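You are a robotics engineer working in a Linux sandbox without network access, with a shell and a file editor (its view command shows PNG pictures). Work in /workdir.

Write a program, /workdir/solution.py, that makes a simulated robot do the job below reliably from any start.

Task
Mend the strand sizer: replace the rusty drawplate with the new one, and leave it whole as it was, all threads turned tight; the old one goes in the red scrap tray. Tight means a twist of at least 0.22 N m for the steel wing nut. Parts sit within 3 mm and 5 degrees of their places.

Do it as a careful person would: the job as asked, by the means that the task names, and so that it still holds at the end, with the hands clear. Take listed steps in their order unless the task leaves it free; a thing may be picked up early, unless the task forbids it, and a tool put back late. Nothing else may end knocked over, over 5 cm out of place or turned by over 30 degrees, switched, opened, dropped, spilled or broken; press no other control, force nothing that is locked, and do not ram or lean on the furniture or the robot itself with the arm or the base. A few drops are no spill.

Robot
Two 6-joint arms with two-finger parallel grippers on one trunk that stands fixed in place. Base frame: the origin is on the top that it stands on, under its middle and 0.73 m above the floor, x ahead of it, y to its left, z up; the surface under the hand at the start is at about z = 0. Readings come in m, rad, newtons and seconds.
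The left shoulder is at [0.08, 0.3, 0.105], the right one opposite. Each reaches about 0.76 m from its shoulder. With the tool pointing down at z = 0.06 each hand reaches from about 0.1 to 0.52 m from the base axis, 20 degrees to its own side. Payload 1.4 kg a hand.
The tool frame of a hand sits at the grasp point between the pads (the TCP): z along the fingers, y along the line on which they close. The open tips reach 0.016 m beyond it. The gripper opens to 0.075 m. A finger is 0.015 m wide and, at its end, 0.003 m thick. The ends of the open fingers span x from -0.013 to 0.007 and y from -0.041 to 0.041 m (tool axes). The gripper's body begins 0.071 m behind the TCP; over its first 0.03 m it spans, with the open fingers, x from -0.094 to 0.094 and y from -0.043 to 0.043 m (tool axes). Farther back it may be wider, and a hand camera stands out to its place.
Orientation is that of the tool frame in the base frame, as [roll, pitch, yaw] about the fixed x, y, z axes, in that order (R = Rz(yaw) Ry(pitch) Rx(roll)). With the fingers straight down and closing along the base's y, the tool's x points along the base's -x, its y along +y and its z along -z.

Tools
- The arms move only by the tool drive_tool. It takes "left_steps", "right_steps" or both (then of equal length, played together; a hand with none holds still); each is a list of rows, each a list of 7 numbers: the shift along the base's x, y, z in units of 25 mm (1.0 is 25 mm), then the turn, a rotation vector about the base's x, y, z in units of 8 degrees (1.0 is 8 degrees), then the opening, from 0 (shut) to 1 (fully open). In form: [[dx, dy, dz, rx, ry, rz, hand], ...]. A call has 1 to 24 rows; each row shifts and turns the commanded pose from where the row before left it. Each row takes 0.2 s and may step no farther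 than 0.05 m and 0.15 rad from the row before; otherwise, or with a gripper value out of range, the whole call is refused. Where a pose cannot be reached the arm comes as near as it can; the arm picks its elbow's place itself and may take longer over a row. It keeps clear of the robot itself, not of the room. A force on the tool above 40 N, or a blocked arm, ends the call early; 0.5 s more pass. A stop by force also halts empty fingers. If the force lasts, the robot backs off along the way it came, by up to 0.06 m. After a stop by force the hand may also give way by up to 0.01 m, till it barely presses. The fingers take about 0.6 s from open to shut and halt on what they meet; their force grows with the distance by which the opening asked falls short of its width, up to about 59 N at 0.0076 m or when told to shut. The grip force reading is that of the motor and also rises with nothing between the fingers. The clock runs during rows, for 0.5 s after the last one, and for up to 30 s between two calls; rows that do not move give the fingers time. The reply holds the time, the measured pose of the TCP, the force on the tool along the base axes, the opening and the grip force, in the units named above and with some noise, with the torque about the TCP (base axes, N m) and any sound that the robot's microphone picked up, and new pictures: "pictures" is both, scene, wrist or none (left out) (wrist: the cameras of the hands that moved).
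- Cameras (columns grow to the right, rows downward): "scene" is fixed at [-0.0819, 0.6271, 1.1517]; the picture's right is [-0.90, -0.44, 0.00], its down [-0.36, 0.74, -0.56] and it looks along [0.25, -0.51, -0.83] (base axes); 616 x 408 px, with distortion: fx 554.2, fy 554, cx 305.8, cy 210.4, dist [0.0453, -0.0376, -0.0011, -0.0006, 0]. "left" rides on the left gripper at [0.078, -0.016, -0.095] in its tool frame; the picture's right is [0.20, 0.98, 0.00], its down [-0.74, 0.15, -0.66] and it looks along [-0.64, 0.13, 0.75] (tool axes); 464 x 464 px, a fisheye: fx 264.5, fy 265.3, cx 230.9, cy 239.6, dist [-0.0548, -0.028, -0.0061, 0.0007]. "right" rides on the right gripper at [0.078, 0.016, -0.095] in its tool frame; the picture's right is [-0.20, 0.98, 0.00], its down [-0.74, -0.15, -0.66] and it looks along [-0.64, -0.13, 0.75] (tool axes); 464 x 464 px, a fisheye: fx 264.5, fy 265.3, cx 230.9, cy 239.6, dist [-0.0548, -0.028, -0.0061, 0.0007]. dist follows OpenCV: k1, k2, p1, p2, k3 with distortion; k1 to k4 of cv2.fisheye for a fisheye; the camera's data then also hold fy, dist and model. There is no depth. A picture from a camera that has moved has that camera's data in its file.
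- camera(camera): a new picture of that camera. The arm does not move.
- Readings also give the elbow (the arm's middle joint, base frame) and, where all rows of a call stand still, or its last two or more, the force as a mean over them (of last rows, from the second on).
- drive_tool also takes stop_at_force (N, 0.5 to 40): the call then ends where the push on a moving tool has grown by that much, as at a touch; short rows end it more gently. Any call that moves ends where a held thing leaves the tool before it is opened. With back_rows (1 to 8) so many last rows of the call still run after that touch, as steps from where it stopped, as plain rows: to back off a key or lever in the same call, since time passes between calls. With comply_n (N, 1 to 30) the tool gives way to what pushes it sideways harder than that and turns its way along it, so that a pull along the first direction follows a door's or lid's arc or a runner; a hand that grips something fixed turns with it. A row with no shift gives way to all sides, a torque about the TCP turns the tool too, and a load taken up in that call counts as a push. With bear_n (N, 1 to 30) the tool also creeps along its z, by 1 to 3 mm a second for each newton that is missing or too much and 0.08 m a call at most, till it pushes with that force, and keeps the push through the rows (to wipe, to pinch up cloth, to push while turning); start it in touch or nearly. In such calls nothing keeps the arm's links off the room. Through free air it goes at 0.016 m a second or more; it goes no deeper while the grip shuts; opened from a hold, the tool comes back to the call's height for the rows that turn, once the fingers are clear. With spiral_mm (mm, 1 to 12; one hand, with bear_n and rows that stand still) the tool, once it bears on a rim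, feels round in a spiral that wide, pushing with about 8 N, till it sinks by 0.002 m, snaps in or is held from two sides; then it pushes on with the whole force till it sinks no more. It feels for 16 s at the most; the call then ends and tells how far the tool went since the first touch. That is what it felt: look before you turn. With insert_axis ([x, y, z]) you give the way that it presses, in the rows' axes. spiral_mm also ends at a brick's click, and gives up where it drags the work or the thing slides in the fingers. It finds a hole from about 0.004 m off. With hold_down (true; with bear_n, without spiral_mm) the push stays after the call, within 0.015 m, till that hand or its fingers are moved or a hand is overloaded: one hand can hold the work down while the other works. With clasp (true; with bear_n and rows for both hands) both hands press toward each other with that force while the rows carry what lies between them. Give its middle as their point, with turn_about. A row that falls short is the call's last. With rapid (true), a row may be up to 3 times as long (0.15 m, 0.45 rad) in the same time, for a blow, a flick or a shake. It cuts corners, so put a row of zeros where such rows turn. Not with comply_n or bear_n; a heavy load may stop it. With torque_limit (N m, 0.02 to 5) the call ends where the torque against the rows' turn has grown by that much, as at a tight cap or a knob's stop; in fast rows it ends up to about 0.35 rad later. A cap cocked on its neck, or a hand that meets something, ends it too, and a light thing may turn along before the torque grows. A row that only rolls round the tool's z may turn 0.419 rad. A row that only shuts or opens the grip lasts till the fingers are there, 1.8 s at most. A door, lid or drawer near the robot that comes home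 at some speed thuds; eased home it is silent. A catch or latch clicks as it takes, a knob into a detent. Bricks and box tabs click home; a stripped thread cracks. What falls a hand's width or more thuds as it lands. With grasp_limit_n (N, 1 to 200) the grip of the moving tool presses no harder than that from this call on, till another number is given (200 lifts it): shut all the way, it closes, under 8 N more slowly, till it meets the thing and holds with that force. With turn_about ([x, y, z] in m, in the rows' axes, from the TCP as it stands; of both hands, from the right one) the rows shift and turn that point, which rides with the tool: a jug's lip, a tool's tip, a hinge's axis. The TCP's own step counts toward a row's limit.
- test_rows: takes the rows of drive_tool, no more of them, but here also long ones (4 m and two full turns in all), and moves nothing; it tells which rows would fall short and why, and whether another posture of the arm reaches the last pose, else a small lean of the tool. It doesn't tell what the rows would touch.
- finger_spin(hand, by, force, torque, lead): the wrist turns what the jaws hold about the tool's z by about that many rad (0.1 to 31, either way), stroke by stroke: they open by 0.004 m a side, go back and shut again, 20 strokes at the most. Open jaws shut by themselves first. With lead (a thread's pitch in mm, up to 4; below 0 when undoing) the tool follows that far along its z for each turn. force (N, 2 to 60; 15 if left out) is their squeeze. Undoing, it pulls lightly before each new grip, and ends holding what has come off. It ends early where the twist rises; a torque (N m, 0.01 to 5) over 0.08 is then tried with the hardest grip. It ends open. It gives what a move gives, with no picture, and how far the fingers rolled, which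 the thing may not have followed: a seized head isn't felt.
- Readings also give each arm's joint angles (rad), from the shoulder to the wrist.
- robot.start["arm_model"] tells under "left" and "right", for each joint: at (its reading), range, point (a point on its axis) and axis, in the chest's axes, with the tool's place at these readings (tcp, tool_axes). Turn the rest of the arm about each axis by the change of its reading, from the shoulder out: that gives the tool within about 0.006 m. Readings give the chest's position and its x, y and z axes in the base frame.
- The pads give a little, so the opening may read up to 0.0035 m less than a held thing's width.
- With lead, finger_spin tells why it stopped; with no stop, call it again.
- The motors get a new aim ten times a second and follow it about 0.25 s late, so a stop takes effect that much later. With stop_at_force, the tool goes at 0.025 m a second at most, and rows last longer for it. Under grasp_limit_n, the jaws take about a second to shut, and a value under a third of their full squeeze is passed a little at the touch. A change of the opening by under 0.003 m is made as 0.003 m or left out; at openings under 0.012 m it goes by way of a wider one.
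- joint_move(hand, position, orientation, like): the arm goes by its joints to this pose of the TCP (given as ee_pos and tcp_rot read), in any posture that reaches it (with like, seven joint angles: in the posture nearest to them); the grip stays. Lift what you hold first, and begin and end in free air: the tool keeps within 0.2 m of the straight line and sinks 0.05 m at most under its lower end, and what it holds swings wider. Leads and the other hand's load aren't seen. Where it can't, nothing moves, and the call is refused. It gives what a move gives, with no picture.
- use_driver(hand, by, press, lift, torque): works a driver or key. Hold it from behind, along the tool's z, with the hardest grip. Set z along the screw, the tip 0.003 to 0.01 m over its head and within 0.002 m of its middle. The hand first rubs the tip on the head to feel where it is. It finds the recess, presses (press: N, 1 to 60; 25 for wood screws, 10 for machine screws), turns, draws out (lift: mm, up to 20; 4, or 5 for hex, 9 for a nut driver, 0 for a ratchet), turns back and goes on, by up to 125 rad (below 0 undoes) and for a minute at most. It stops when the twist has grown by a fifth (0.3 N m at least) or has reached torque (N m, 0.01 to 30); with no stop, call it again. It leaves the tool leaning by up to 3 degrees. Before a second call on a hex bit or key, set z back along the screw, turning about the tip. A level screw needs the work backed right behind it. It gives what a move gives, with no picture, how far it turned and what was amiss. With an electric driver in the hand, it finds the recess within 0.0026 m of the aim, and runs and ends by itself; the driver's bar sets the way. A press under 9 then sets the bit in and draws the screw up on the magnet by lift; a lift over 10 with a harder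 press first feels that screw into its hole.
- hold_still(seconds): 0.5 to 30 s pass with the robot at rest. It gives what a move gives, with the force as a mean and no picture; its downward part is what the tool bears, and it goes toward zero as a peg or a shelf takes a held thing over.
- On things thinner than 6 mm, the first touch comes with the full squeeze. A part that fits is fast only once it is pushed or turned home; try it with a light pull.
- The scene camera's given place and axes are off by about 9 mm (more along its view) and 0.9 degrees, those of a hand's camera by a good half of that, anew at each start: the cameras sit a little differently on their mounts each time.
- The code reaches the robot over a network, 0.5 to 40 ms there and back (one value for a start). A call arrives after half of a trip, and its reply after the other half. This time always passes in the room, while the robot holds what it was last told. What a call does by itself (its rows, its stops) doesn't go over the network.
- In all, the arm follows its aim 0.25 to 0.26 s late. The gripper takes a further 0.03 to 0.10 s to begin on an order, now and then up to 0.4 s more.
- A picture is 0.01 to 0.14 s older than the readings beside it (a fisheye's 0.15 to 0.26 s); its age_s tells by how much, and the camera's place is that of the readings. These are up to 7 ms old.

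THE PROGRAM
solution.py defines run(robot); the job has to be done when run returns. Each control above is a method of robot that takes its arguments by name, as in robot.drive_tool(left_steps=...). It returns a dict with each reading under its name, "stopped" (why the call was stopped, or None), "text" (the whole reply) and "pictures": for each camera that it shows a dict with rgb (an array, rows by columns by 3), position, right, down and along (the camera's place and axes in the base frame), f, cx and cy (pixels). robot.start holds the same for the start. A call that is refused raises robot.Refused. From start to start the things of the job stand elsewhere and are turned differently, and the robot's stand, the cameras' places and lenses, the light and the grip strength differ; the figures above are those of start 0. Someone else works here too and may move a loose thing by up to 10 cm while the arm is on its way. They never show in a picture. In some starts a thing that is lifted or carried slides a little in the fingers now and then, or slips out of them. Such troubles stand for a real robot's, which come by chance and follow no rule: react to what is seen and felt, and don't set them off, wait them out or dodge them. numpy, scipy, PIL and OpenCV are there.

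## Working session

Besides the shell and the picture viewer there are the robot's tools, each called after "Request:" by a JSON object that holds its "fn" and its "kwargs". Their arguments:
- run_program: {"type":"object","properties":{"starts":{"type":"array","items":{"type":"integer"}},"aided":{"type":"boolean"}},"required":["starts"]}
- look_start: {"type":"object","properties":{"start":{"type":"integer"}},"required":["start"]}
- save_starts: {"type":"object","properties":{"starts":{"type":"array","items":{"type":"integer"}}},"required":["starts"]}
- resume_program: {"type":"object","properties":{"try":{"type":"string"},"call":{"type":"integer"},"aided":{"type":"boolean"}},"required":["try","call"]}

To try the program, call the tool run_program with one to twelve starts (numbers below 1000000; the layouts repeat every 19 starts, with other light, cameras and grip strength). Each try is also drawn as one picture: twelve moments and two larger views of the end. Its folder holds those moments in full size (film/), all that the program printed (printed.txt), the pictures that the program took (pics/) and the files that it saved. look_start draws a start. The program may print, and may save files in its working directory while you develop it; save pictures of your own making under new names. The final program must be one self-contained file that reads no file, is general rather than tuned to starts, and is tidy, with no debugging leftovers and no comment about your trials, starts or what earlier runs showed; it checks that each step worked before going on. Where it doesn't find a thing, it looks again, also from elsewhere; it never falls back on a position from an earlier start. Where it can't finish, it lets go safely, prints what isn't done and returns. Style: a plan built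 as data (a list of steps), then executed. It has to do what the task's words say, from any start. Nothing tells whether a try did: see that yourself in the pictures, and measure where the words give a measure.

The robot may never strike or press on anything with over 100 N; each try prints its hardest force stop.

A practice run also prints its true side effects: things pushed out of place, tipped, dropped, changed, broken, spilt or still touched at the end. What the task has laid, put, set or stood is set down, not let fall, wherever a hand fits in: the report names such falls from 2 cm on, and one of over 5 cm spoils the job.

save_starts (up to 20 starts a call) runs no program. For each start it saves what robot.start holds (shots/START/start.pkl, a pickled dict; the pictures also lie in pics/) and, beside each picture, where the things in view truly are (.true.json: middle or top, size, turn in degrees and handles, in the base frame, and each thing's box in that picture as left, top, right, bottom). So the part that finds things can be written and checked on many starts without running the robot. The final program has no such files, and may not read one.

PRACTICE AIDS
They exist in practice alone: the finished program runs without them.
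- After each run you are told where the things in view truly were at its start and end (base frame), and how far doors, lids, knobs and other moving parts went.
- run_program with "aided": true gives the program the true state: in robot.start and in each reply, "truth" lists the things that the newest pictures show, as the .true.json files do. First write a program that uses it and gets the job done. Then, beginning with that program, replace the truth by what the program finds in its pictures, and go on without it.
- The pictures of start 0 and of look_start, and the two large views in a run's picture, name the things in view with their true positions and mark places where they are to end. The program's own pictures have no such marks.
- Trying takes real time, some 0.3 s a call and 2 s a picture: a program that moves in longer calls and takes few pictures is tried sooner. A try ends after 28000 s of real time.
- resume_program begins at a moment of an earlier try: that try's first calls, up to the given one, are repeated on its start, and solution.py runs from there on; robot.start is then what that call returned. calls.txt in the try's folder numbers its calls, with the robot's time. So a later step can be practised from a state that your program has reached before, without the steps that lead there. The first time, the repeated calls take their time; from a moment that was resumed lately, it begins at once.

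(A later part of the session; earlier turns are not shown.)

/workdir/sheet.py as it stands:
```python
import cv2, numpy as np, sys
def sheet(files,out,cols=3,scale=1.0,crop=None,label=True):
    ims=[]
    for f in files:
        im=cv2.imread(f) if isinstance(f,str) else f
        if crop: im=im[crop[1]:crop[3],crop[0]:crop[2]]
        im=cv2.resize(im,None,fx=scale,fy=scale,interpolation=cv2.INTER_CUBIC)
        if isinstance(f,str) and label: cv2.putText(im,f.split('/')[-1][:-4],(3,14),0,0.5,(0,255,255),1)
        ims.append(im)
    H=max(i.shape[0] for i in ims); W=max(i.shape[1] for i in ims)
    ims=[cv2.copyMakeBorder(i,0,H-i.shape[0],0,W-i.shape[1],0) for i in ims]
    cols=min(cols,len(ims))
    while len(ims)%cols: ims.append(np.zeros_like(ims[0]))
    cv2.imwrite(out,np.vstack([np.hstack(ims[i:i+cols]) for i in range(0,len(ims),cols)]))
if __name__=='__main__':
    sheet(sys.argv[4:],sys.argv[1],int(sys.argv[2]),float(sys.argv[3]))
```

```bash
cd /workdir; cat src/g_job.py
```

```text
from f_bench import *  # dev


# ---------------------------------------------------------------- moving about

REST_HEIGHT, VIEW_HEIGHT, BERTH = 0.165, 0.185, 9 * MM


def swept(tools, gap, load=None, held=None):
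    """Points all over a hand and its load, at each of these tool poses."""
    points = np.vstack([hand_points(gap)] + ([carry(held, load.points)] if load else []))
    return np.vstack([carry(tool, points) for tool in tools])


class Mover:
    """Takes the hands about the bench, one at a time, and looks for things."""

    def __init__(self, robot):
        self.robot, self.bench = robot, Bench()
        self.arms = [Arm(robot, side) for side in ("left", "right")]

    def nearest(self, at):
        return min(self.arms, key=lambda arm: arm.polar(pose(at))[1])

    def travel(self, arm, goal):
        for other in self.arms:
            if other is not arm:
                self.rest(other)
        self.go(arm, goal)

    def crowding(self, arm, tools):
        """By how much, in sum, the hand and its load come too close to the bench and its things at these poses."""
        points = swept(tools, arm.gap, arm.load, arm.held)
        return (BERTH - np.minimum(self.bench.clearances(points, arm.load), points[:, 2])).clip(0).sum()

    def route(self, arm, goal):
        """The lowest level way round the shoulder to above a pose that is not crowded, or else the least crowded."""
        start, best, least = arm.tool, None, np.inf
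        ends, lowest = (arm.polar(start), arm.polar(goal)), max(start[2, 3], goal[2, 3])
        way, turn = np.linalg.norm((goal - start)[:2, 3]), np.linalg.norm((ends[1] - ends[0])[2:])
        stations = np.linspace(*ends, 3 + 2 * int(max(way / 0.022, turn / 0.3)))
        bow = np.outer(np.sin(np.linspace(0, np.pi, len(stations))), (0, 1, 0, 0, 0))
        for outward, height in product((0, -0.08, 0.05), np.arange(lowest, max(lowest + MM, 0.196), 0.006)):
            path = [arm.at_polar(height, *station) for station in stations + outward * bow]
            if self.crowding(arm, path) < 0.9 * least:
                with suppress(Trouble):
                    path = [arm.eased(tool)[0] for tool in path]
                    if (crowding := self.crowding(arm, path)) < 0.9 * least:
                        best, least = path, crowding
            if not least:
                break
        return best, least

    def go(self, arm, goal):
        """Go up, round the shoulder and down to a pose."""
        path, arm.resting = self.route(arm, goal)[0], False
        if path is None:
            raise Trouble(f"the {arm.side} arm finds no way")
        legs = [path[:1]] if path[0][2, 3] > arm.tool[2, 3] + 4 * MM else []
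        legs += [path[2::2], [goal]] if path[0][2, 3] > goal[2, 3] + 4 * MM else [[*path[2:-1:2], goal]]
        for leg in legs:
            arm.unhindered(arm.move(*leg, stride=0.028 if arm.load else 0.035))
        arm.arrive()

    def rest(self, arm):
        if not arm.resting:
            self.go(arm, arm.drawn_in(REST_HEIGHT, -10 * DEG, 0))
            arm.resting = True

    def withdraw(self):
        for arm in self.arms:
            self.rest(arm)

    def scene_view(self):
        self.withdraw()
        view = View(self.robot.camera(camera="scene")["pictures"]["scene"])
        view.pose = self.arms[0].stand @ view.read
        return view

    def sweep(self, arm):
        """Pictures from a raised hand, from the robot's middle round to the hand's own side."""
        for roll in (45, -25, -90):
            self.travel(arm, arm.drawn_in(VIEW_HEIGHT, 45 * DEG, roll * DEG))
            yield self.bench.look(arm)

    def close_views(self, at, size):
        """Pictures of something of this size at a point, from close by and from three sides."""
        arm, views = self.nearest(at), []
        azimuth, radius = arm.polar(pose(at))[:2]
        for roll in (-60, 0, 60):
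            for height in np.arange(min(at[2] + 0.045 + size / 2, REST_HEIGHT), 0.2, 0.01):
                tool = arm.at_polar(height, azimuth, np.clip(radius, 0.14, 0.45), roll * DEG) @ pose(EX * -0.02)
                if arm.strain(tool) < 0.5 and self.bench.clearance(swept(arm.eased(tool)[:1], 0.075)) > 15 * MM:
                    self.travel(arm, tool)
                    if arm.grip < 1 and not arm.load:
                        arm.open(0.075)
                    views.append(self.bench.look(arm))
                    break
        return views

    def views(self):
        """Pictures of the whole bench, from one place after another."""
        yield self.scene_view()
        for arm in self.arms:
            yield from self.sweep(arm)

    def find(self, thing, views):
        """Find the tray or the rack in these pictures, or else anywhere on the bench."""
        if not (self.bench.find(views, thing) or any(self.bench.find([view], thing) for view in self.views())):
            raise Trouble(f"the {thing.name} is nowhere to be seen")

    def find_sizer(self):
        bench = self.bench
        for view in self.views():
            fit = spot(view, bench.landmark()[0], "green", 94 * MM, bench.parts["clamp bar"].size[:2], least=0.4)
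            if fit:
                eye, seen = view.pose[:3, 3], fit.found[:3, 3]
                sizer = pose(eye + (seen - eye) * eye[2] / (eye[2] - seen[2]), upright(fit.found))
                for arm in self.arms:
                    arm.anchor(sizer, on_top(20 * MM, 2 * DEG, 2 * MM))
                bench.sizer.place, bench.robot.place = pose(), inv(sizer)
                view.pose = inv(sizer) @ view.pose
                bench.bare |= plain_cells(view)[0]
                return
        raise Trouble("the sizer is nowhere to be seen")

    def survey(self):
        """Find the sizer, the tray, the rack with the new plate, and the bench's bare places."""
        bench = self.bench
        if bench.sizer.place is None:
            for arm in self.arms:
                bench.know_fingers(arm, View(self.robot.start["pictures"][arm.side]))
            self.find_sizer()
        views = [view for arm in self.arms for view in self.sweep(arm)]
        bench.robot.place = motion(np.mean([arm.state[arm.STAND] for arm in self.arms], axis=0)) @ self.arms[0].stand
        bench.find_leaflet(views)
        for thing in (bench.rack, bench.tray):
            self.find(thing, views)

    def within_reach(self, at):
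        ahead = carry(inv(self.bench.robot.place), at)[0]
        return ahead > -0.06 and 0.11 < self.nearest(at).polar(pose(at))[1] < 0.56

    def tours(self, part):
        """Sets of pictures that between them show all places where a part may have got to."""
        yield self.close_views(np.r_[part.last_known[:2], 0.06], part.size.max())
        for arm in sorted(self.arms, key=lambda arm: arm is not self.nearest(part.last_known)):
            yield list(self.sweep(arm))
        for at in box((0, 0.1), both(0.09), [0.11]):
            yield self.close_views(np.array(at), part.size.max())
        yield [self.scene_view()]

    def in_seat(self, part, seat, play):
        """Whether a part has fallen into a seat close to where it was lost, or has got caught there."""
        if np.linalg.norm((part.last_known - seat[:3, 3])[:2]) > 0.04:
            return False
        views = self.close_views(carry(seat, part.middle), part.size.max())
        if part.thin:
            return any(self.bench.seated(view, part, seat, play) for view in views)
        return self.bench.identify(views, part, [seat @ spin(yaw * DEG) for yaw in range(0, 180 if part.pieces is NUT else 1, 12)])

    def seek(self, part):
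        """Find a part that has slipped or was moved. It may be in its seat, or lie anywhere and anyhow."""
        bench, size, tried = self.bench, part.size.max(), []
        if self.in_seat(part, part.seat, 0.5 * MM) or part is bench.new and self.in_seat(part, bench.rack.place @ RACKED, 6 * MM):
            return
        for views in self.tours(part):
            oddities = [(area / (0.1 + np.linalg.norm((at - part.last_known)[:2])), at) for view in views
                        for area, at in bench.oddities(view, part) if area > size * part.size[2] / 8 and self.within_reach(at)]
            for _, at in sorted(oddities, key=lambda oddity: -oddity[0])[:4]:
                if all(np.linalg.norm((at - other)[:2]) > 0.2 * size + 5 * MM for other in tried):
                    tried.append(at)
                    close = self.close_views(at, size)
                    spots = [spot for view in close for _, spot in bench.oddities(view, part)]
                    spots = [spot for spot in spots if np.linalg.norm((spot - at)[:2]) < 0.5 * size + 0.015]
                    if spots and bench.identify(close, part, bench.guesses(part, np.median(spots, axis=0))):
                        return
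        raise Trouble(f"the {part.name} is nowhere to be seen")


# ---------------------------------------------------------------- taking and placing parts

class Handler(Mover):
    """Takes parts, and sets them down on the bench or into their places."""

    def holder(self, part):
        return next((arm for arm in self.arms if arm.load is part), None)

    def choose(self, part, *places):
        """The arm and the grasp that serve best to take a part and to bring it to these places."""
        bench, charted, floor = self.bench, self.bench.charted(), part.lowest(part.place) - 0.3 * MM
        # These two are modelled too large, so a slight overlap with them is only a drawback.
        rough = [thing for thing in (bench.robot, bench.leaflet) if thing.place is not None]

        def cost(arm, grasp, place):
            first = place @ grasp.tool
            roll, points = abs(arm.polar(first)[2]), swept([first], grasp.opening)
            if first[2, 2] > -0.72 or roll > MOST_ROLL - 5 * DEG or points[:, 2].min() < floor:
                return np.inf
            room, loose = bench.clearance(points + EZ * 2 * MM, part, *rough), np.min([thing.distance(points) for thing in rough], 0)
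            if room < 0.5 * MM or (loose == 0).mean() > 0.1:
                return np.inf
            room = min(room, loose.min())
            tools = [place @ grasp.tool for place in places]
            if part.round or grasp.makeshift:
                tools = [arm.at_polar(tool[2, 3], *arm.polar(tool)[:2]) for tool in tools]
            onward = sum(4 * arm.strain(tool) + 0.3 * arm.polar(tool)[1] for tool in tools)
            if grasp.makeshift:
                left = tipping(self.stance(part, grasp, inv(grasp.tool)))
                onward = min(onward, 1) + grasp.makeshift + 3 * max(0, left - 30 * DEG) * (not part.thin)
            return (4 * arm.strain(first) + 0.3 * arm.polar(first)[1] + onward
                    + 0.01 * roll + slant(first) + 3 * abs(grasp.tool[1, 3])
                    + 20 * max(0, 12 * MM - room) + 200 * max(0, 3 * MM - room) + 30 * (loose == 0).mean()
                    + sum(0.5 * (apart(tool, first, 0.05) < 0.01) for tool in part.tried)
                    + (not part.mounted) * (1 - at_cells(charted, points[points[:, 2] < first[2, 3] + 0.11]).mean()))

        least, best = np.inf, None
        for grasp in part.grasps + ([] if part.mounted else sorted(part.makeshifts(), key=lambda grasp: grasp.makeshift)):
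            turns = [0] if part.round or part.mounted or grasp.makeshift else [0, np.pi]
            for arm, turn in product(self.arms, turns) if grasp.makeshift < least else ():
                value = cost(arm, grasp, part.place @ spin(turn))
                if value < least:
                    least, best = value, (arm, grasp, part.place @ spin(turn))
        if best is None:
            bench.forget(part)
            raise Trouble(f"no hand gets at the {part.name}")
        arm, grasp, part.place = best
        return arm, grasp

    @staticmethod
    def beyond(part, place, tool, way):
        """The shift this way that takes the fingertips from round a part to just clear of it and of its stud."""
        points = carry(place, part.shape.corners)
        if part.round and place[2, 3] > POST_TOP:
            points = np.vstack([points, [*place[:2, 3], STUD_TOP]])
        return way * (((points - tool[:3, 3]) @ way).max() + TIP + 10 * MM)

    def above(self, part, place, tool):
        return self.beyond(part, place, tool, unit(EZ - tool[:3, 1] * tool[2, 1]))

    def way_out(self, part, place, tool):
        """The poses by which the hand leaves a part. A finger that lies under it goes out level, so as not to lift it."""
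        if abs(tool[2, 1]) < 0.5:
            return [shifted(tool, self.above(part, place, tool))]
        clear = shifted(tool, self.beyond(part, place, tool, unit(tool[:3, 2] * (-1, -1, 0))) + EZ * MM)
        return [clear, shifted(clear, EZ * 0.02), shifted(levelled(clear), EZ * 0.045)]

    def reach_for(self, arm, part, grasp):
        """Bring the open fingers round a part, steering by pictures."""
        rise = self.above(part, part.place, part.place @ grasp.tool)
        self.travel(arm, shifted(part.place @ grasp.tool, rise))
        arm.open(grasp.opening)
        self.watch(arm, part)
        arm.settle(shifted(part.place @ grasp.tool, rise), 2 * MM)
        arm.unhindered(arm.creep(shifted(part.place @ grasp.tool, unit(rise) * 2 * MM), 12 * MM, stop_at_force=25))
        self.watch(arm, part, strict=not grasp.makeshift)
        arm.settle(part.place @ grasp.tool, MM)

    def watch(self, arm, part, strict=True):
        """Take a picture, and see where exactly a loose part is."""
        view = self.bench.look(arm)
        if not (part.mounted or self.bench.follow(view, part)) and strict:
            self.bench.forget(part)
            raise Trouble(f"the {part.name} is not where it was")

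    @staticmethod
    def grip(arm, part, grasp):
        arm.open(grasp.width + 4 * MM, max(grasp.width - 9 * MM, 0), grasp_limit_n=200)
        if not max(-4.5 * MM, 0.7 * MM - grasp.width) < arm.gap - grasp.width < 2 * MM:
            raise Trouble(f"the fingers did not close on the {part.name}")

    def lift(self, arm, part, grasp, place):
        """Draw a gripped part straight up from a place till it is free, and see how it has come along."""
        arm.load, arm.grasp, arm.held = part, grasp, inv(arm.tool) @ place
        if part.thin:
            self.bench.look(arm, just_gripped=True)
        self.draw_up(arm)
        self.bench.look(arm)

    @staticmethod
    def draw_up(arm):
        part, place = arm.load, arm.tool @ arm.held
        threaded = np.linalg.norm((place - part.home)[:2, 3]) < 0.01
        rise = part.entry + 10 * MM - place[2, 3] if threaded else min(0.026, REST_HEIGHT - arm.tool[2, 3])
        if rise > 2 * MM:
            arm.unhindered(arm.creep(shifted(arm.tool, EZ * rise), 8 * MM, stop_at_force=30))

    def pick(self, part, *places):
        """The arm that holds a part, after picking it up if none does."""
        if not self.holder(part):
            arm, grasp = self.choose(part, *places)
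            part.tried.append(part.place @ grasp.tool)
< truncated lines 293-413 >
...def park(self, arm):
        """Set the load down on the bench. The bar's place is kept free for it; a place that fails is not tried again."""
        part, bar, reserved = arm.load, self.bench.parts["clamp bar"], []
        if bar.mounted:
            porter, grasp = self.choose(bar, self.freed(bar))
            reserved = [copy(bar)]
            reserved[0].place = self.parking(porter, bar, grasp, inv(grasp.tool))
        place = self.parking(arm, part, arm.grasp, arm.held, reserved)
        self.bench.shunned.append(place[:3, 3])
        self.travel(arm, shifted(levelled(place @ inv(arm.held)), EZ * 0.03))
        self.bench.look(arm)
        self.set_down(arm, place)
        self.bench.shunned.pop()
        place = arm.tool @ arm.held
        if part.thin:
            self.lay_down(arm, place[:3, 0])
        elif tipping(place) < 70 * DEG:
            self.release(arm, pose([*place[:2, 3], part.lowest(place)], upright(place)))
        else:
            self.release(arm, place)
        self.watch(arm, part)

    @staticmethod
    def freed(part, by=6 * MM):
        """A part's place straight above its home, just free of the sizer."""
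        return pose([*part.home[:2, 3], part.entry + by])

    def sidestep(self, arm):
        """Take a plate to the side of the sizer, so that it passes the studs at a distance."""
        beside = shifted(self.freed(arm.load, 10 * MM), EX * np.sign(arm.shoulder[0]) * 0.045)
        self.travel(arm, beside @ inv(arm.held))
        self.bench.look(arm)

    def square_up(self, arm):
        """Stand a plate on the sizer's base, where it cannot fall between the slack fingers, and grip it anew."""
        part, grasp = arm.load, arm.grasp
        stand = shifted(part.home, EX * np.sign(arm.shoulder[0]) * 0.031)
        self.sidestep(arm)
        arm.unhindered(arm.move(shifted(stand, EZ * 0.02) @ inv(arm.held), stride=0.015))
        self.bench.look(arm)
        self.set_down(arm, stand, 15 * MM)
        arm.relax()
        stand = upright(pose([*(arm.tool @ arm.held)[:2, 3], stand[2, 3]], arm.tool @ arm.held))
        arm.open(grasp.width + 4 * MM)
        arm.settle(stand @ grasp.tool)
        self.grip(arm, part, grasp)
        self.lift(arm, part, grasp, stand)

    @staticmethod
    def aim(arm, place, aside=0.0):
        """The tool pose that brings the load to a place, or some mm aside. A round part keeps its turn."""
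        if arm.load.round:
            place = pose(place[:3, 3], upright(arm.tool @ arm.held))
        return shifted(place, EY * aside * MM) @ inv(arm.held)

    def insert(self, arm, roll=0.0):
        """Bring the load over its place, line it up by pictures and lower it till it is seated. Where it catches,
        it is drawn up and tried anew, also a little to either side."""
        part = arm.load
        if part.thin and np.linalg.norm((arm.tool @ arm.held)[:2, 3]) > 0.01:
            self.sidestep(arm)
        over = self.freed(part, 10 * MM) @ inv(arm.held)
        self.travel(arm, arm.at_polar(over[2, 3], *arm.polar(over)[:2], roll) if part.round else over)
        entered, catch, seated = (-7 * MM, 6, 9 * MM) if part.thin else (-4 * MM, 12, 3.5 * MM)
        for aside in (0, 0, 1.5, -1.5):
            for rise, within in ((7 * MM, MM), (4 * MM, 0.6 * MM)):
                self.bench.look(arm)
                if part.thin and apart(inv(arm.grasp.tool), arm.held, 0.07) > 14 * MM:
                    raise Trouble(f"the {part.name} sits askew in the fingers")
                arm.settle(self.aim(arm, self.freed(part, rise), aside), within)
            free = arm.force[2] + catch
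            if (self.lower(arm, self.aim(arm, self.freed(part, entered), aside), 2 * MM) < MM and arm.force[2] < free
                    and self.lower(arm, self.aim(arm, part.seat)) < seated):
                return
            self.draw_up(arm)
        raise Trouble(f"the {part.name} does not go in")


# ---------------------------------------------------------------- the steps of the job

STROKE_END, WINGS_PASS = 90 * DEG, 64 * MM


class Job(Handler):

    def take_off(self, part):
        """Set a part on the bench, unless it stands there already."""
        if self.holder(part) or part.lowest(part.place) > 4 * MM or slant(part.place) > 3 * DEG:
            self.park(self.pick(part, self.freed(part)))

    def put_on(self, part):
        if not part.mounted:
            arm = self.take(part, self.freed(part), part.home)
            self.insert(arm)
            self.release(arm, part.home)
            if not self.bench.seated(self.bench.look(arm), part, part.home):
                self.bench.forget(part)
                raise Trouble(f"the {part.name} does not sit in its place")
        part.place, part.mounted = part.home, True

    def in_tray(self, part):
        corners = carry(inv(self.bench.tray.place) @ part.place, part.shape.corners)
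        return (abs(corners) < self.bench.tray.size * (0.5, 0.5, 1) + 5 * MM).all()

    def scrap(self, part):
        """Lay the plate in the tray. If it has fallen in, one try is made to lay it down anew."""
        if self.holder(part) or part.fell or not self.in_tray(part):
            part.fell = False
            arm = self.pick(part, *[self.freed(part)] * part.mounted, self.bench.tray.place)
            if np.linalg.norm(arm.tool[:2, 3]) < 0.03 and not arm.grasp.makeshift:
                self.sidestep(arm)
            self.into_tray(arm)
            self.watch(arm, part)
            if not self.in_tray(part):
                raise Trouble(f"the {part.name} does not lie in the tray")

    def into_tray(self, arm):
        tray, stance = self.bench.tray, self.stance(arm.load, arm.grasp, arm.held)
        foot = pose((0 if arm.grasp.makeshift else -24 * MM, 0, 4 * MM))
        stand = min((foot @ spin(turn) @ stance for turn in (0, np.pi)),
                    key=lambda stand: abs(arm.polar(tray.place @ stand @ inv(arm.held))[2]))
        self.travel(arm, shifted(tray.place @ stand, EZ * 0.04) @ inv(arm.held))
        view = self.bench.look(arm)
        if not self.bench.follow(view, tray):
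            self.find(tray, [view])
            raise Trouble("the tray is not where it was")
        arm.settle(shifted(tray.place @ stand, EZ * 0.03) @ inv(arm.held), 2 * MM)
        if self.lower(arm, tray.place @ stand @ inv(arm.held), 8 * MM) > 12 * MM:
            raise Trouble("the plate did not reach the tray's floor")
        self.lay_down(arm, tray.place[:3, 0])

    # ---- the wing nuts

    @staticmethod
    def on_nut(arm, part, roll):
        at = carry(part.place, part.grasps[0].tool[:3, 3])
        return arm.at_polar(at[2], *arm.polar(pose(at))[:2], roll)

    def rolling(self, arm, part, to, lead=0.0):
        """The commands that roll the hand round a stud, rising by `lead` for each rad."""
        start = arm.polar(arm.tool)[2]
        rolls = np.linspace(start, to, 2 + int(abs(to - start) / 0.402))[1:]
        return arm.way(arm.aim, [shifted(self.on_nut(arm, part, roll), EZ * lead * (roll - start)) for roll in rolls])

    def stroke(self, arm, part, to, limit):
        """Turn a gripped nut along its thread. Tells why the turn stopped short, or None."""
        start, lead = arm.polar(arm.tool)[2], PITCH / (2 * np.pi)
        stopped = arm.drive(self.rolling(arm, part, to, lead), torque_limit=limit)
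        turned = arm.polar(arm.tool)[2] - start
        part.place = shifted(part.place @ spin(turned), EZ * lead * turned)
        return stopped

    def regrip(self, arm, part, roll):
        """Open wide, roll back over the wings and take the hub again."""
        aims = [arm.aim] + self.rolling(arm, part, roll)
        arm.unhindered(arm.drive(aims, [WINGS_PASS / 0.075] * len(aims)))
        self.grip(arm, part, part.grasps[0])

    @staticmethod
    def wing_roll(arm, part, way):
        """The roll at which the fingers lie along the wings, at the start of a stroke this way round."""
        roll = heading(part.place[:3, 0]) - arm.azimuth(part.place[:3, 3])
        return wrap(roll + way * 30 * DEG, np.pi) - way * 30 * DEG

    def take_hub(self, part, way):
        """Take a nut that is on its stud by its hub. Where the wings were misjudged, a light grip finds the way."""
        arm, grasp = self.nearest(part.place[:3, 3]), part.grasps[0]
        over = self.above(part, part.place, part.place @ grasp.tool)
        self.travel(arm, shifted(self.on_nut(arm, part, self.wing_roll(arm, part, way)), over))
        arm.open(WINGS_PASS)
        self.bench.look(arm)
        roll = arm.polar(arm.tool)[2]
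        arm.settle(shifted(self.on_nut(arm, part, roll), over), 2 * MM)
        arm.unhindered(arm.creep(shifted(self.on_nut(arm, part, roll), EZ * 2 * MM), 12 * MM, stop_at_force=25))
        self.bench.follow_nut(self.bench.look(arm), part)
        for _ in range(7):
            roll = self.wing_roll(arm, part, way)
            arm.unhindered(arm.drive(self.rolling(arm, part, roll)))
            arm.settle(self.on_nut(arm, part, roll), MM)
            arm.open(0, grasp_limit_n=8)
            if arm.gap < grasp.width - 6 * MM:
                self.bench.forget(part)
                raise Trouble(f"the {part.name} is not on its stud")
            if arm.gap < grasp.width + 1.5 * MM:
                self.grip(arm, part, grasp)
                return arm
            arm.open(WINGS_PASS)
            part.place = part.place @ spin(27 * DEG)
        raise Trouble(f"the fingers do not get at the hub of the {part.name}")

    @staticmethod
    def comes_off(arm):
        """Whether the gripped nut follows a light pull."""
        start, aim = arm.tool, arm.aim
        arm.creep(shifted(start, EZ * 7 * MM), 3.5 * MM)
        if arm.tool[2, 3] - start[2, 3] > 4 * MM:
            return True
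        arm.drive(arm.line(arm.aim, aim, 7 * MM))
        return False

    def unscrew(self, part):
        if part.mounted:
            arm = self.take_hub(part, 1)
            for _ in range(20):
                stopped = self.stroke(arm, part, STROKE_END, 0.35)
                if (stopped or part.place[2, 3] > THREAD_TOP - 2 * MM) and self.comes_off(arm):
                    self.lift(arm, part, part.grasps[0], shifted(self.bench.forget(part), EZ * 6 * MM))
                    break
                arm.unhindered(stopped)
                self.regrip(arm, part, -STROKE_END)
            else:
                raise Trouble(f"the {part.name} does not come off")
        self.take_off(part)

    def screw_on(self, part):
        if part.mounted:
            arm = self.take_hub(part, -1)
        else:
            arm = self.take(part, self.freed(part))
            self.insert(arm, STROKE_END)
            arm.relax()
            part.place, part.mounted, arm.load = pose(part.seat[:3, 3], upright(arm.tool @ arm.held)), True, None
        for _ in range(20):
            if self.stroke(arm, part, -STROKE_END, 0.3):
                break
            self.regrip(arm, part, STROKE_END)
        else:
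            raise Trouble(f"the {part.name} does not get tight")
        if part.place[2, 3] > part.home[2, 3] + 3 * MM:
            raise Trouble(f"the {part.name} stopped short of its collar")
        self.tighten(arm, part)
        arm.relax()
        arm.open(part.grasps[0].width + 6 * MM, WINGS_PASS)
        arm.unhindered(arm.move(shifted(arm.tool, self.above(part, part.place, arm.tool)), stride=0.015))
        self.bench.follow_nut(self.bench.look(arm), part)

    @staticmethod
    def tighten(arm, part):
        """Turn on in small steps till the twist is well over what is asked."""
        enough = max(arm.torque[2] + 0.35, 0.5)
        for _ in range(15):
            arm.unhindered(arm.drive([arm.aim @ spin(4 * DEG)] * 3))
            print('   tz', arm.torque[2], np.degrees(arm.polar(arm.tool)[2]))  # dev
            if arm.torque[2] > enough:
                return
        raise Trouble(f"the {part.name} does not get tight")

    # ---- going through the plan

    def clear_hands(self):
        """Bring each working hand up into free air; an empty one opens first."""
        for arm in self.arms:
            if arm.load:
                self.draw_up(arm)
            elif not arm.resting:
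                arm.open(min(arm.gap + 0.02, 0.075))
                arm.move(shifted(arm.tool, EZ * np.clip(0.155 - arm.tool[2, 3], 0.005, 0.05)), stride=0.015)
            if abs(arm.tool[2, 1]) > 0.5:
                arm.move(shifted(levelled(arm.tool), EZ * 0.01))

    def recover(self, afresh):
        """After a trouble: free the hands and find what is lost. To start `afresh`, a load is set down. The new
        plate would fall flat, and is gripped anew instead."""
        self.clear_hands()
        for arm in self.arms:
            if arm.load is self.bench.new and not arm.grasp.makeshift:
                self.square_up(arm)
            elif afresh and arm.load and not arm.load.thin:
                self.park(arm)
        for part in self.bench.parts.values():
            if part.place is None and not self.holder(part) and not (part is self.bench.new and self.bench.racked):
                self.seek(part)
                if part.off_seat() < 4 * MM:
                    part.place, part.mounted = pose(part.seat[:3, 3], part.place if part.round else None), True

    def attempt(self, action, *arguments):
        """Do something, and anew after each trouble. Tells whether it is done."""
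        for tried in range(8):
            try:
                if tried:
                    self.recover(afresh=tried % 3 == 0)
                action(*arguments)
                return True
            except (Trouble, self.robot.Refused, ValueError, cv2.error) as trouble:
                print(f"Trouble: {trouble}")
                import traceback; traceback.print_exc() if not isinstance(trouble, Trouble) else 0  # dev
        return False

    def let_go(self):
        """Set down what is held, and draw both hands back."""
        self.clear_hands()
        for arm in self.arms:
            if arm.load:
                self.park(arm)
        self.withdraw()


PLAN = [
    ("survey", None),
    ("unscrew", "right wing nut"),
    ("unscrew", "left wing nut"),
    ("take_off", "left collar"),
    ("take_off", "right collar"),
    ("take_off", "clamp bar"),
    ("scrap", "rusty plate"),
    ("put_on", "new plate"),
    ("put_on", "clamp bar"),
    ("put_on", "right collar"),
    ("put_on", "left collar"),
    ("screw_on", "left wing nut"),
    ("screw_on", "right wing nut"),
    ("withdraw", None),
]


def run(robot):
    job = Job(robot)
    for index, (step, name) in enumerate(PLAN):
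        if not job.attempt(getattr(job, step), *([job.bench.parts[name]] if name else [])):
            job.attempt(job.let_go)
            print("Not done:", "; ".join(f"{step} {name or ''}".replace("_", " ").strip() for step, name in PLAN[index:]))
            return
    print("The sizer is mended, and the rusty plate lies in the scrap tray.")
```

```bash
cd /workdir; P=runs/026_start121/pics; python3 sheet.py tmp/s.png 4 0.8 $P/468_right.png $P/471_right.png $P/475_right.png $P/478_right.png $P/480_right.png $P/490_right.png $P/496_right.png $P/499_right.png $P/503_right.png $P/509_right.png $P/687_right.png $P/741_right.png
```

```text
(no output)
```

View /workdir/tmp/s.png

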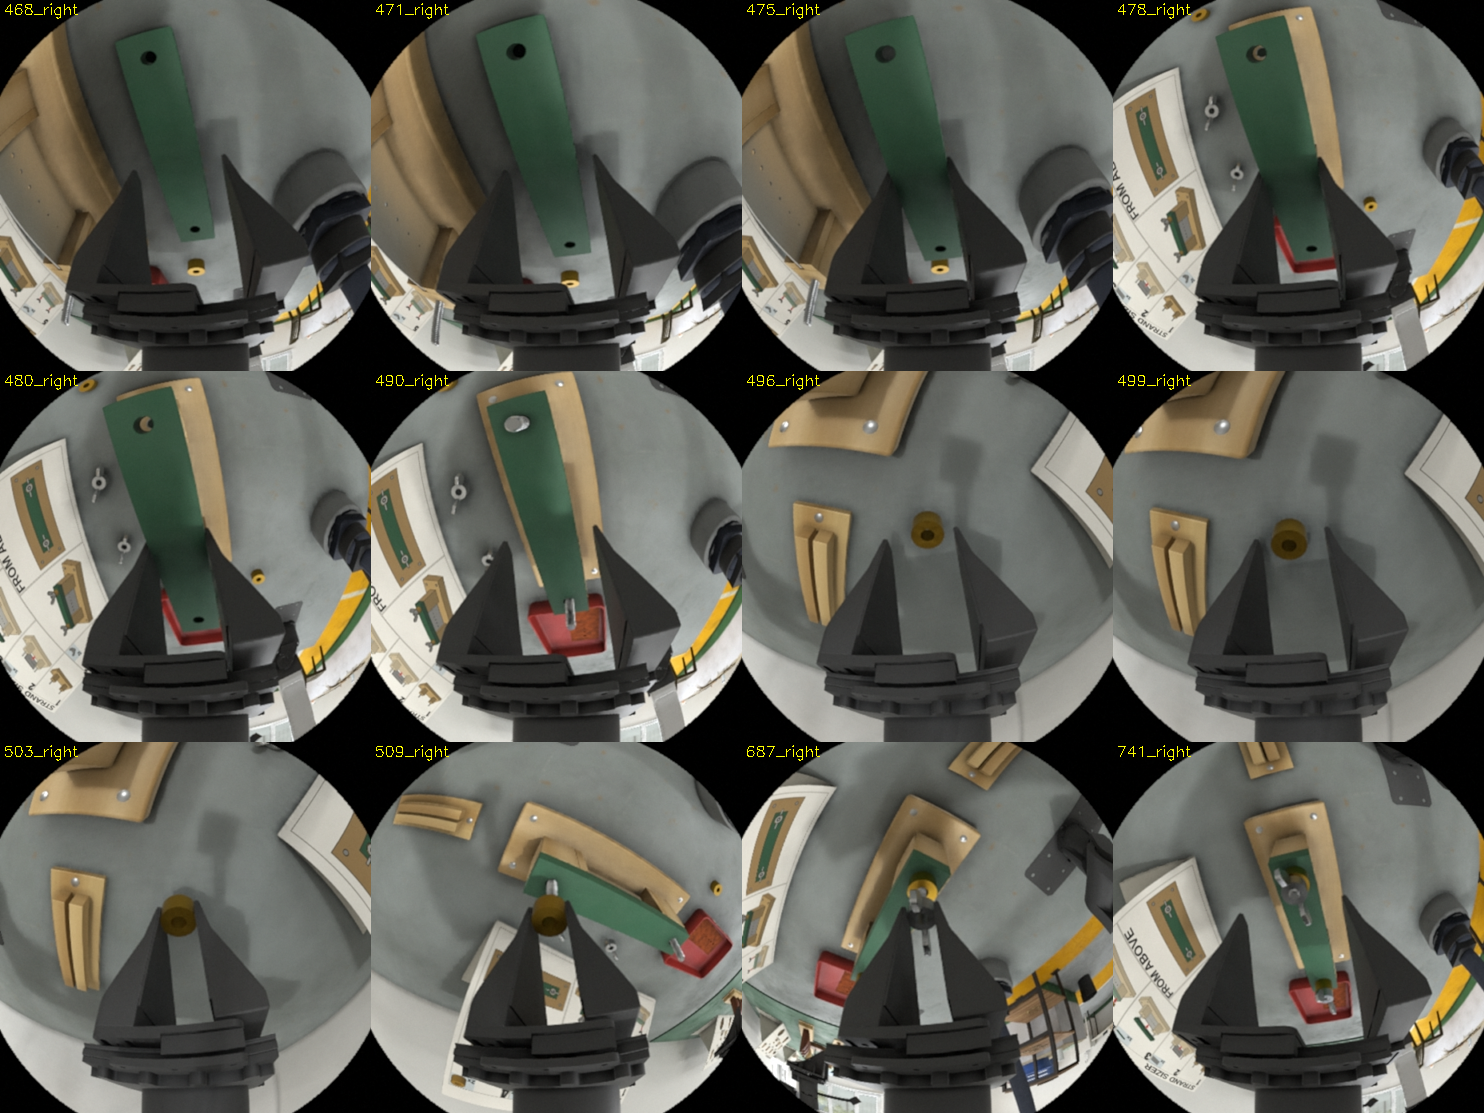

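```bash
cd /workdir; sed -n 285,420p src/g_job.py
```

```text
        if rise > 2 * MM:
            arm.unhindered(arm.creep(shifted(arm.tool, EZ * rise), 8 * MM, stop_at_force=30))

    def pick(self, part, *places):
        """The arm that holds a part, after picking it up if none does."""
        if not self.holder(part):
            arm, grasp = self.choose(part, *places)
            part.tried.append(part.place @ grasp.tool)
            self.reach_for(arm, part, grasp)
            place = self.bench.forget(part)
            self.grip(arm, part, grasp)
            self.lift(arm, part, grasp, place)
            part.tried = []
        return self.holder(part)

    def take(self, part, *places):
        """The arm that holds a part properly. One that lies awkwardly or far off is first set up near its home."""
        for _ in range(3):
            arm = self.pick(part, *places)
            over = arm.at_polar(part.entry + 0.02, *arm.polar(part.home)[:2])
            stretched = part.round and arm is not self.nearest(part.home[:3, 3]) and arm.strain(over) > 3 * DEG
            if not (arm.grasp.makeshift or stretched):
                return arm
            self.park(arm)
        raise Trouble(f"no hand takes the {part.name} properly")

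    @staticmethod
    def lower(arm, tool, beyond=5 * MM):
        """Go down to a pose and a little beyond, till the load bears. Tells how far above the pose that was."""
        near, stopped = shifted(tool, EZ * 5 * MM), None
        if arm.tool[2, 3] > near[2, 3] + 3 * MM:
            stopped = arm.creep(near, 8 * MM, stop_at_force=18)
        stopped = stopped or arm.creep(shifted(tool, -EZ * beyond), 2 * MM, stop_at_force=8)
        if stopped and "force" not in stopped:
            arm.unhindered(stopped)
        return arm.tool[2, 3] - tool[2, 3]

    def release(self, arm, place):
        """Let go of a load that comes to rest at this place, and draw the fingers clear of it."""
        part, grasp = arm.load, arm.grasp
        arm.relax()
        way = self.way_out(part, arm.tool @ arm.held, arm.tool)
        arm.load, part.place = None, place
        if len(way) > 1:
            arm.open(grasp.width + 6 * MM)
        else:
            arm.open(grasp.width + 4 * MM, grasp.opening)
        arm.unhindered(arm.move(*way, stride=0.015))

    def lay_down(self, arm, toward):
        """Let go of a plate. One that stands on its edge sinks flat, leaning on a finger all the way."""
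        part = arm.load
        if arm.grasp.makeshift:
            return self.release(arm, arm.tool @ arm.held)
        arm.relax()
        start, stand = arm.tool, upright(arm.tool @ arm.held)
        way = np.sign(stand[:3, 0] @ toward)
        tips, aims, gaps = start[2, 3] - stand[2, 3] - TIP, [], []
        for lean in np.repeat(np.arange(0, 91, 6), 2) * DEG:
            reach, height = part.size[2] * np.sin(lean), np.clip(part.size[2] * np.cos(lean) - 20 * MM, 6 * MM, tips)
            gap = 12 * MM + 63 * MM * np.sin(lean) ** 2
            shift = way * stand[:3, 0] * (reach + 2 * MM - gap / 2) * (lean > 0) + EZ * (height - tips)
            aims.append(arm.aim_for(shifted(start, shift)))
            gaps.append(gap / 0.075)
        arm.load, part.place = None, stand @ pose((way * 1.5 * MM, 0, 1.5 * MM), rot(EY * way * np.pi / 2))
        arm.unhindered(arm.drive(aims, gaps))
        arm.unhindered(arm.move(shifted(arm.tool, EZ * 0.06), stride=0.015))

    @staticmethod
    def stance(part, grasp, held):
        """How a held part can be set down: upright, or as nearly so as the hand can lean. A flat plate stays flat."""
        tool, hand = inv(held), hand_points(grasp.width + 6 * MM)
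        if part.thin:
            return part.laid(rot(EY * np.sign(tool[0, 2]) * np.pi / 2)) if grasp.makeshift else pose()
        lean, axis = np.arccos(np.clip(-tool[2, 2], -1, 1)), unit(np.cross(EZ, tool[:3, 2]))
        for most in np.arange(55 if part.round else 42, -1, -5) * DEG:
            place = part.laid(rot(axis * max(lean - most, 0)))
            if (carry(place @ tool, hand)[:, 2] > 0.1 * (TIP - hand[:, 2]) - MM).all():
                break
        return place

    def bare_places(self, arm, part, grasp, held, stance, reserved, span):
        """Places on bare bench for a part in this stance, those close to its home first."""
        bench = self.bench
        room, charted = bench.elbow_room(reserved), bench.charted()
        cells, lean = GRID[::4, ::4].reshape(-1, 3), slant(stance @ inv(held))
        offsets = (cells - arm.shoulder)[:, :2]
        usable = (at_cells(room, cells) > 25 * MM) & (abs(np.linalg.norm(offsets, axis=1) - 0.28) < span - 0.03 * lean)
        usable &= carry(inv(bench.robot.place), cells)[:, 0] > 0.09
        cells, azimuths, options = cells[usable], heading(offsets[usable].T), []
        way = np.linalg.norm((cells - part.home[:3, 3])[:, :2], axis=1)
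        for yaw in np.arange(-180, 180, 30 if part.round and lean < 0.3 else 15) * DEG:
            place = spin(yaw) @ stance
            tool = place @ inv(held)
            least = at_cells(room, cells[:, None] + carry(place, part.points)).min(1)
            hand = swept([tool], grasp.opening)[hand_points(0)[:, 2] > -0.11]
            known = at_cells(charted, cells[:, None] + hand).all(1)
            roll = abs(wrap(arm.polar(tool)[2] + arm.azimuth(tool[:3, 3]) - azimuths))
            inward = -lean * np.cos(heading(tool[:3, 2]) - azimuths)
            cost = way - 2 * least.clip(0, 0.04) + 0.01 * roll + 0.05 * inward
            good = known & (least > 12 * MM) & (roll < 100 * DEG) & (inward < 0.2)
            options += [(value, shifted(place, at)) for value, at in zip(cost[good], cells[good])]
        return [place for _, place in sorted(options, key=lambda option: option[0])]

    def parking(self, arm, part, grasp, held, reserved=()):
        """A place for a part with room for the hand: close by, or else farther off, or else as the part lay."""
        stance, lying = self.stance(part, grasp, held), part.laid(grasp.lay)
        for wish, berth in (((stance, list(reserved), 0.12), 18 * MM), ((stance, [], 0.24), 10 * MM), ((lying, [], 0.2), 10 * MM)):
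            awkward = []
            for place in self.bare_places(arm, part, grasp, held, *wish):
                if len(awkward) > 4 or any(np.linalg.norm((place - other)[:2, 3]) < 0.04 for other in awkward):
                    continue
                tool = place @ inv(held)
                tools = [shifted(levelled(tool), EZ * 0.03), shifted(tool, EZ * 0.02), tool, *self.way_out(part, place, tool)]
                if self.bench.clearance(swept(tools, grasp.opening), part) > berth and max(map(arm.strain, tools)) < 0.1 * DEG:
                    if arm.load is not part or self.route(arm, tools[0])[1] == 0:
                        return place
                    awkward.append(place)
            if awkward:
                return awkward[0]
        raise Trouble(f"there is no bare place for the {part.name}")

    def set_down(self, arm, place, leeway=6 * MM):
        """Lower the load from just above a place till it bears there."""
        arm.settle(shifted(place @ inv(arm.held), EZ * 0.015), 2 * MM)
        if self.lower(arm, place @ inv(arm.held), 8 * MM) > leeway:
            raise Trouble(f"something is in the way of the {arm.load.name}")

    def park(self, arm):
        """Set the load down on the bench. The bar's place is kept free for it; a place that fails is not tried again."""
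        part, bar, reserved = arm.load, self.bench.parts["clamp bar"], []
        if bar.mounted:
            porter, grasp = self.choose(bar, self.freed(bar))
            reserved = [copy(bar)]
            reserved[0].place = self.parking(porter, bar, grasp, inv(grasp.tool))
        place = self.parking(arm, part, arm.grasp, arm.held, reserved)
```

```bash
cd /workdir; P=runs/026_start121/pics; python3 sheet.py tmp/s.png 4 0.8 $P/434_right.png $P/437_right.png $P/440_right.png $P/442_right.png $P/446_right.png $P/448_right.png $P/450_right.png $P/463_right.png $P/006_scene.png $P/021_right.png $P/024_right.png $P/026_right.png
```

```text
(no output)
```

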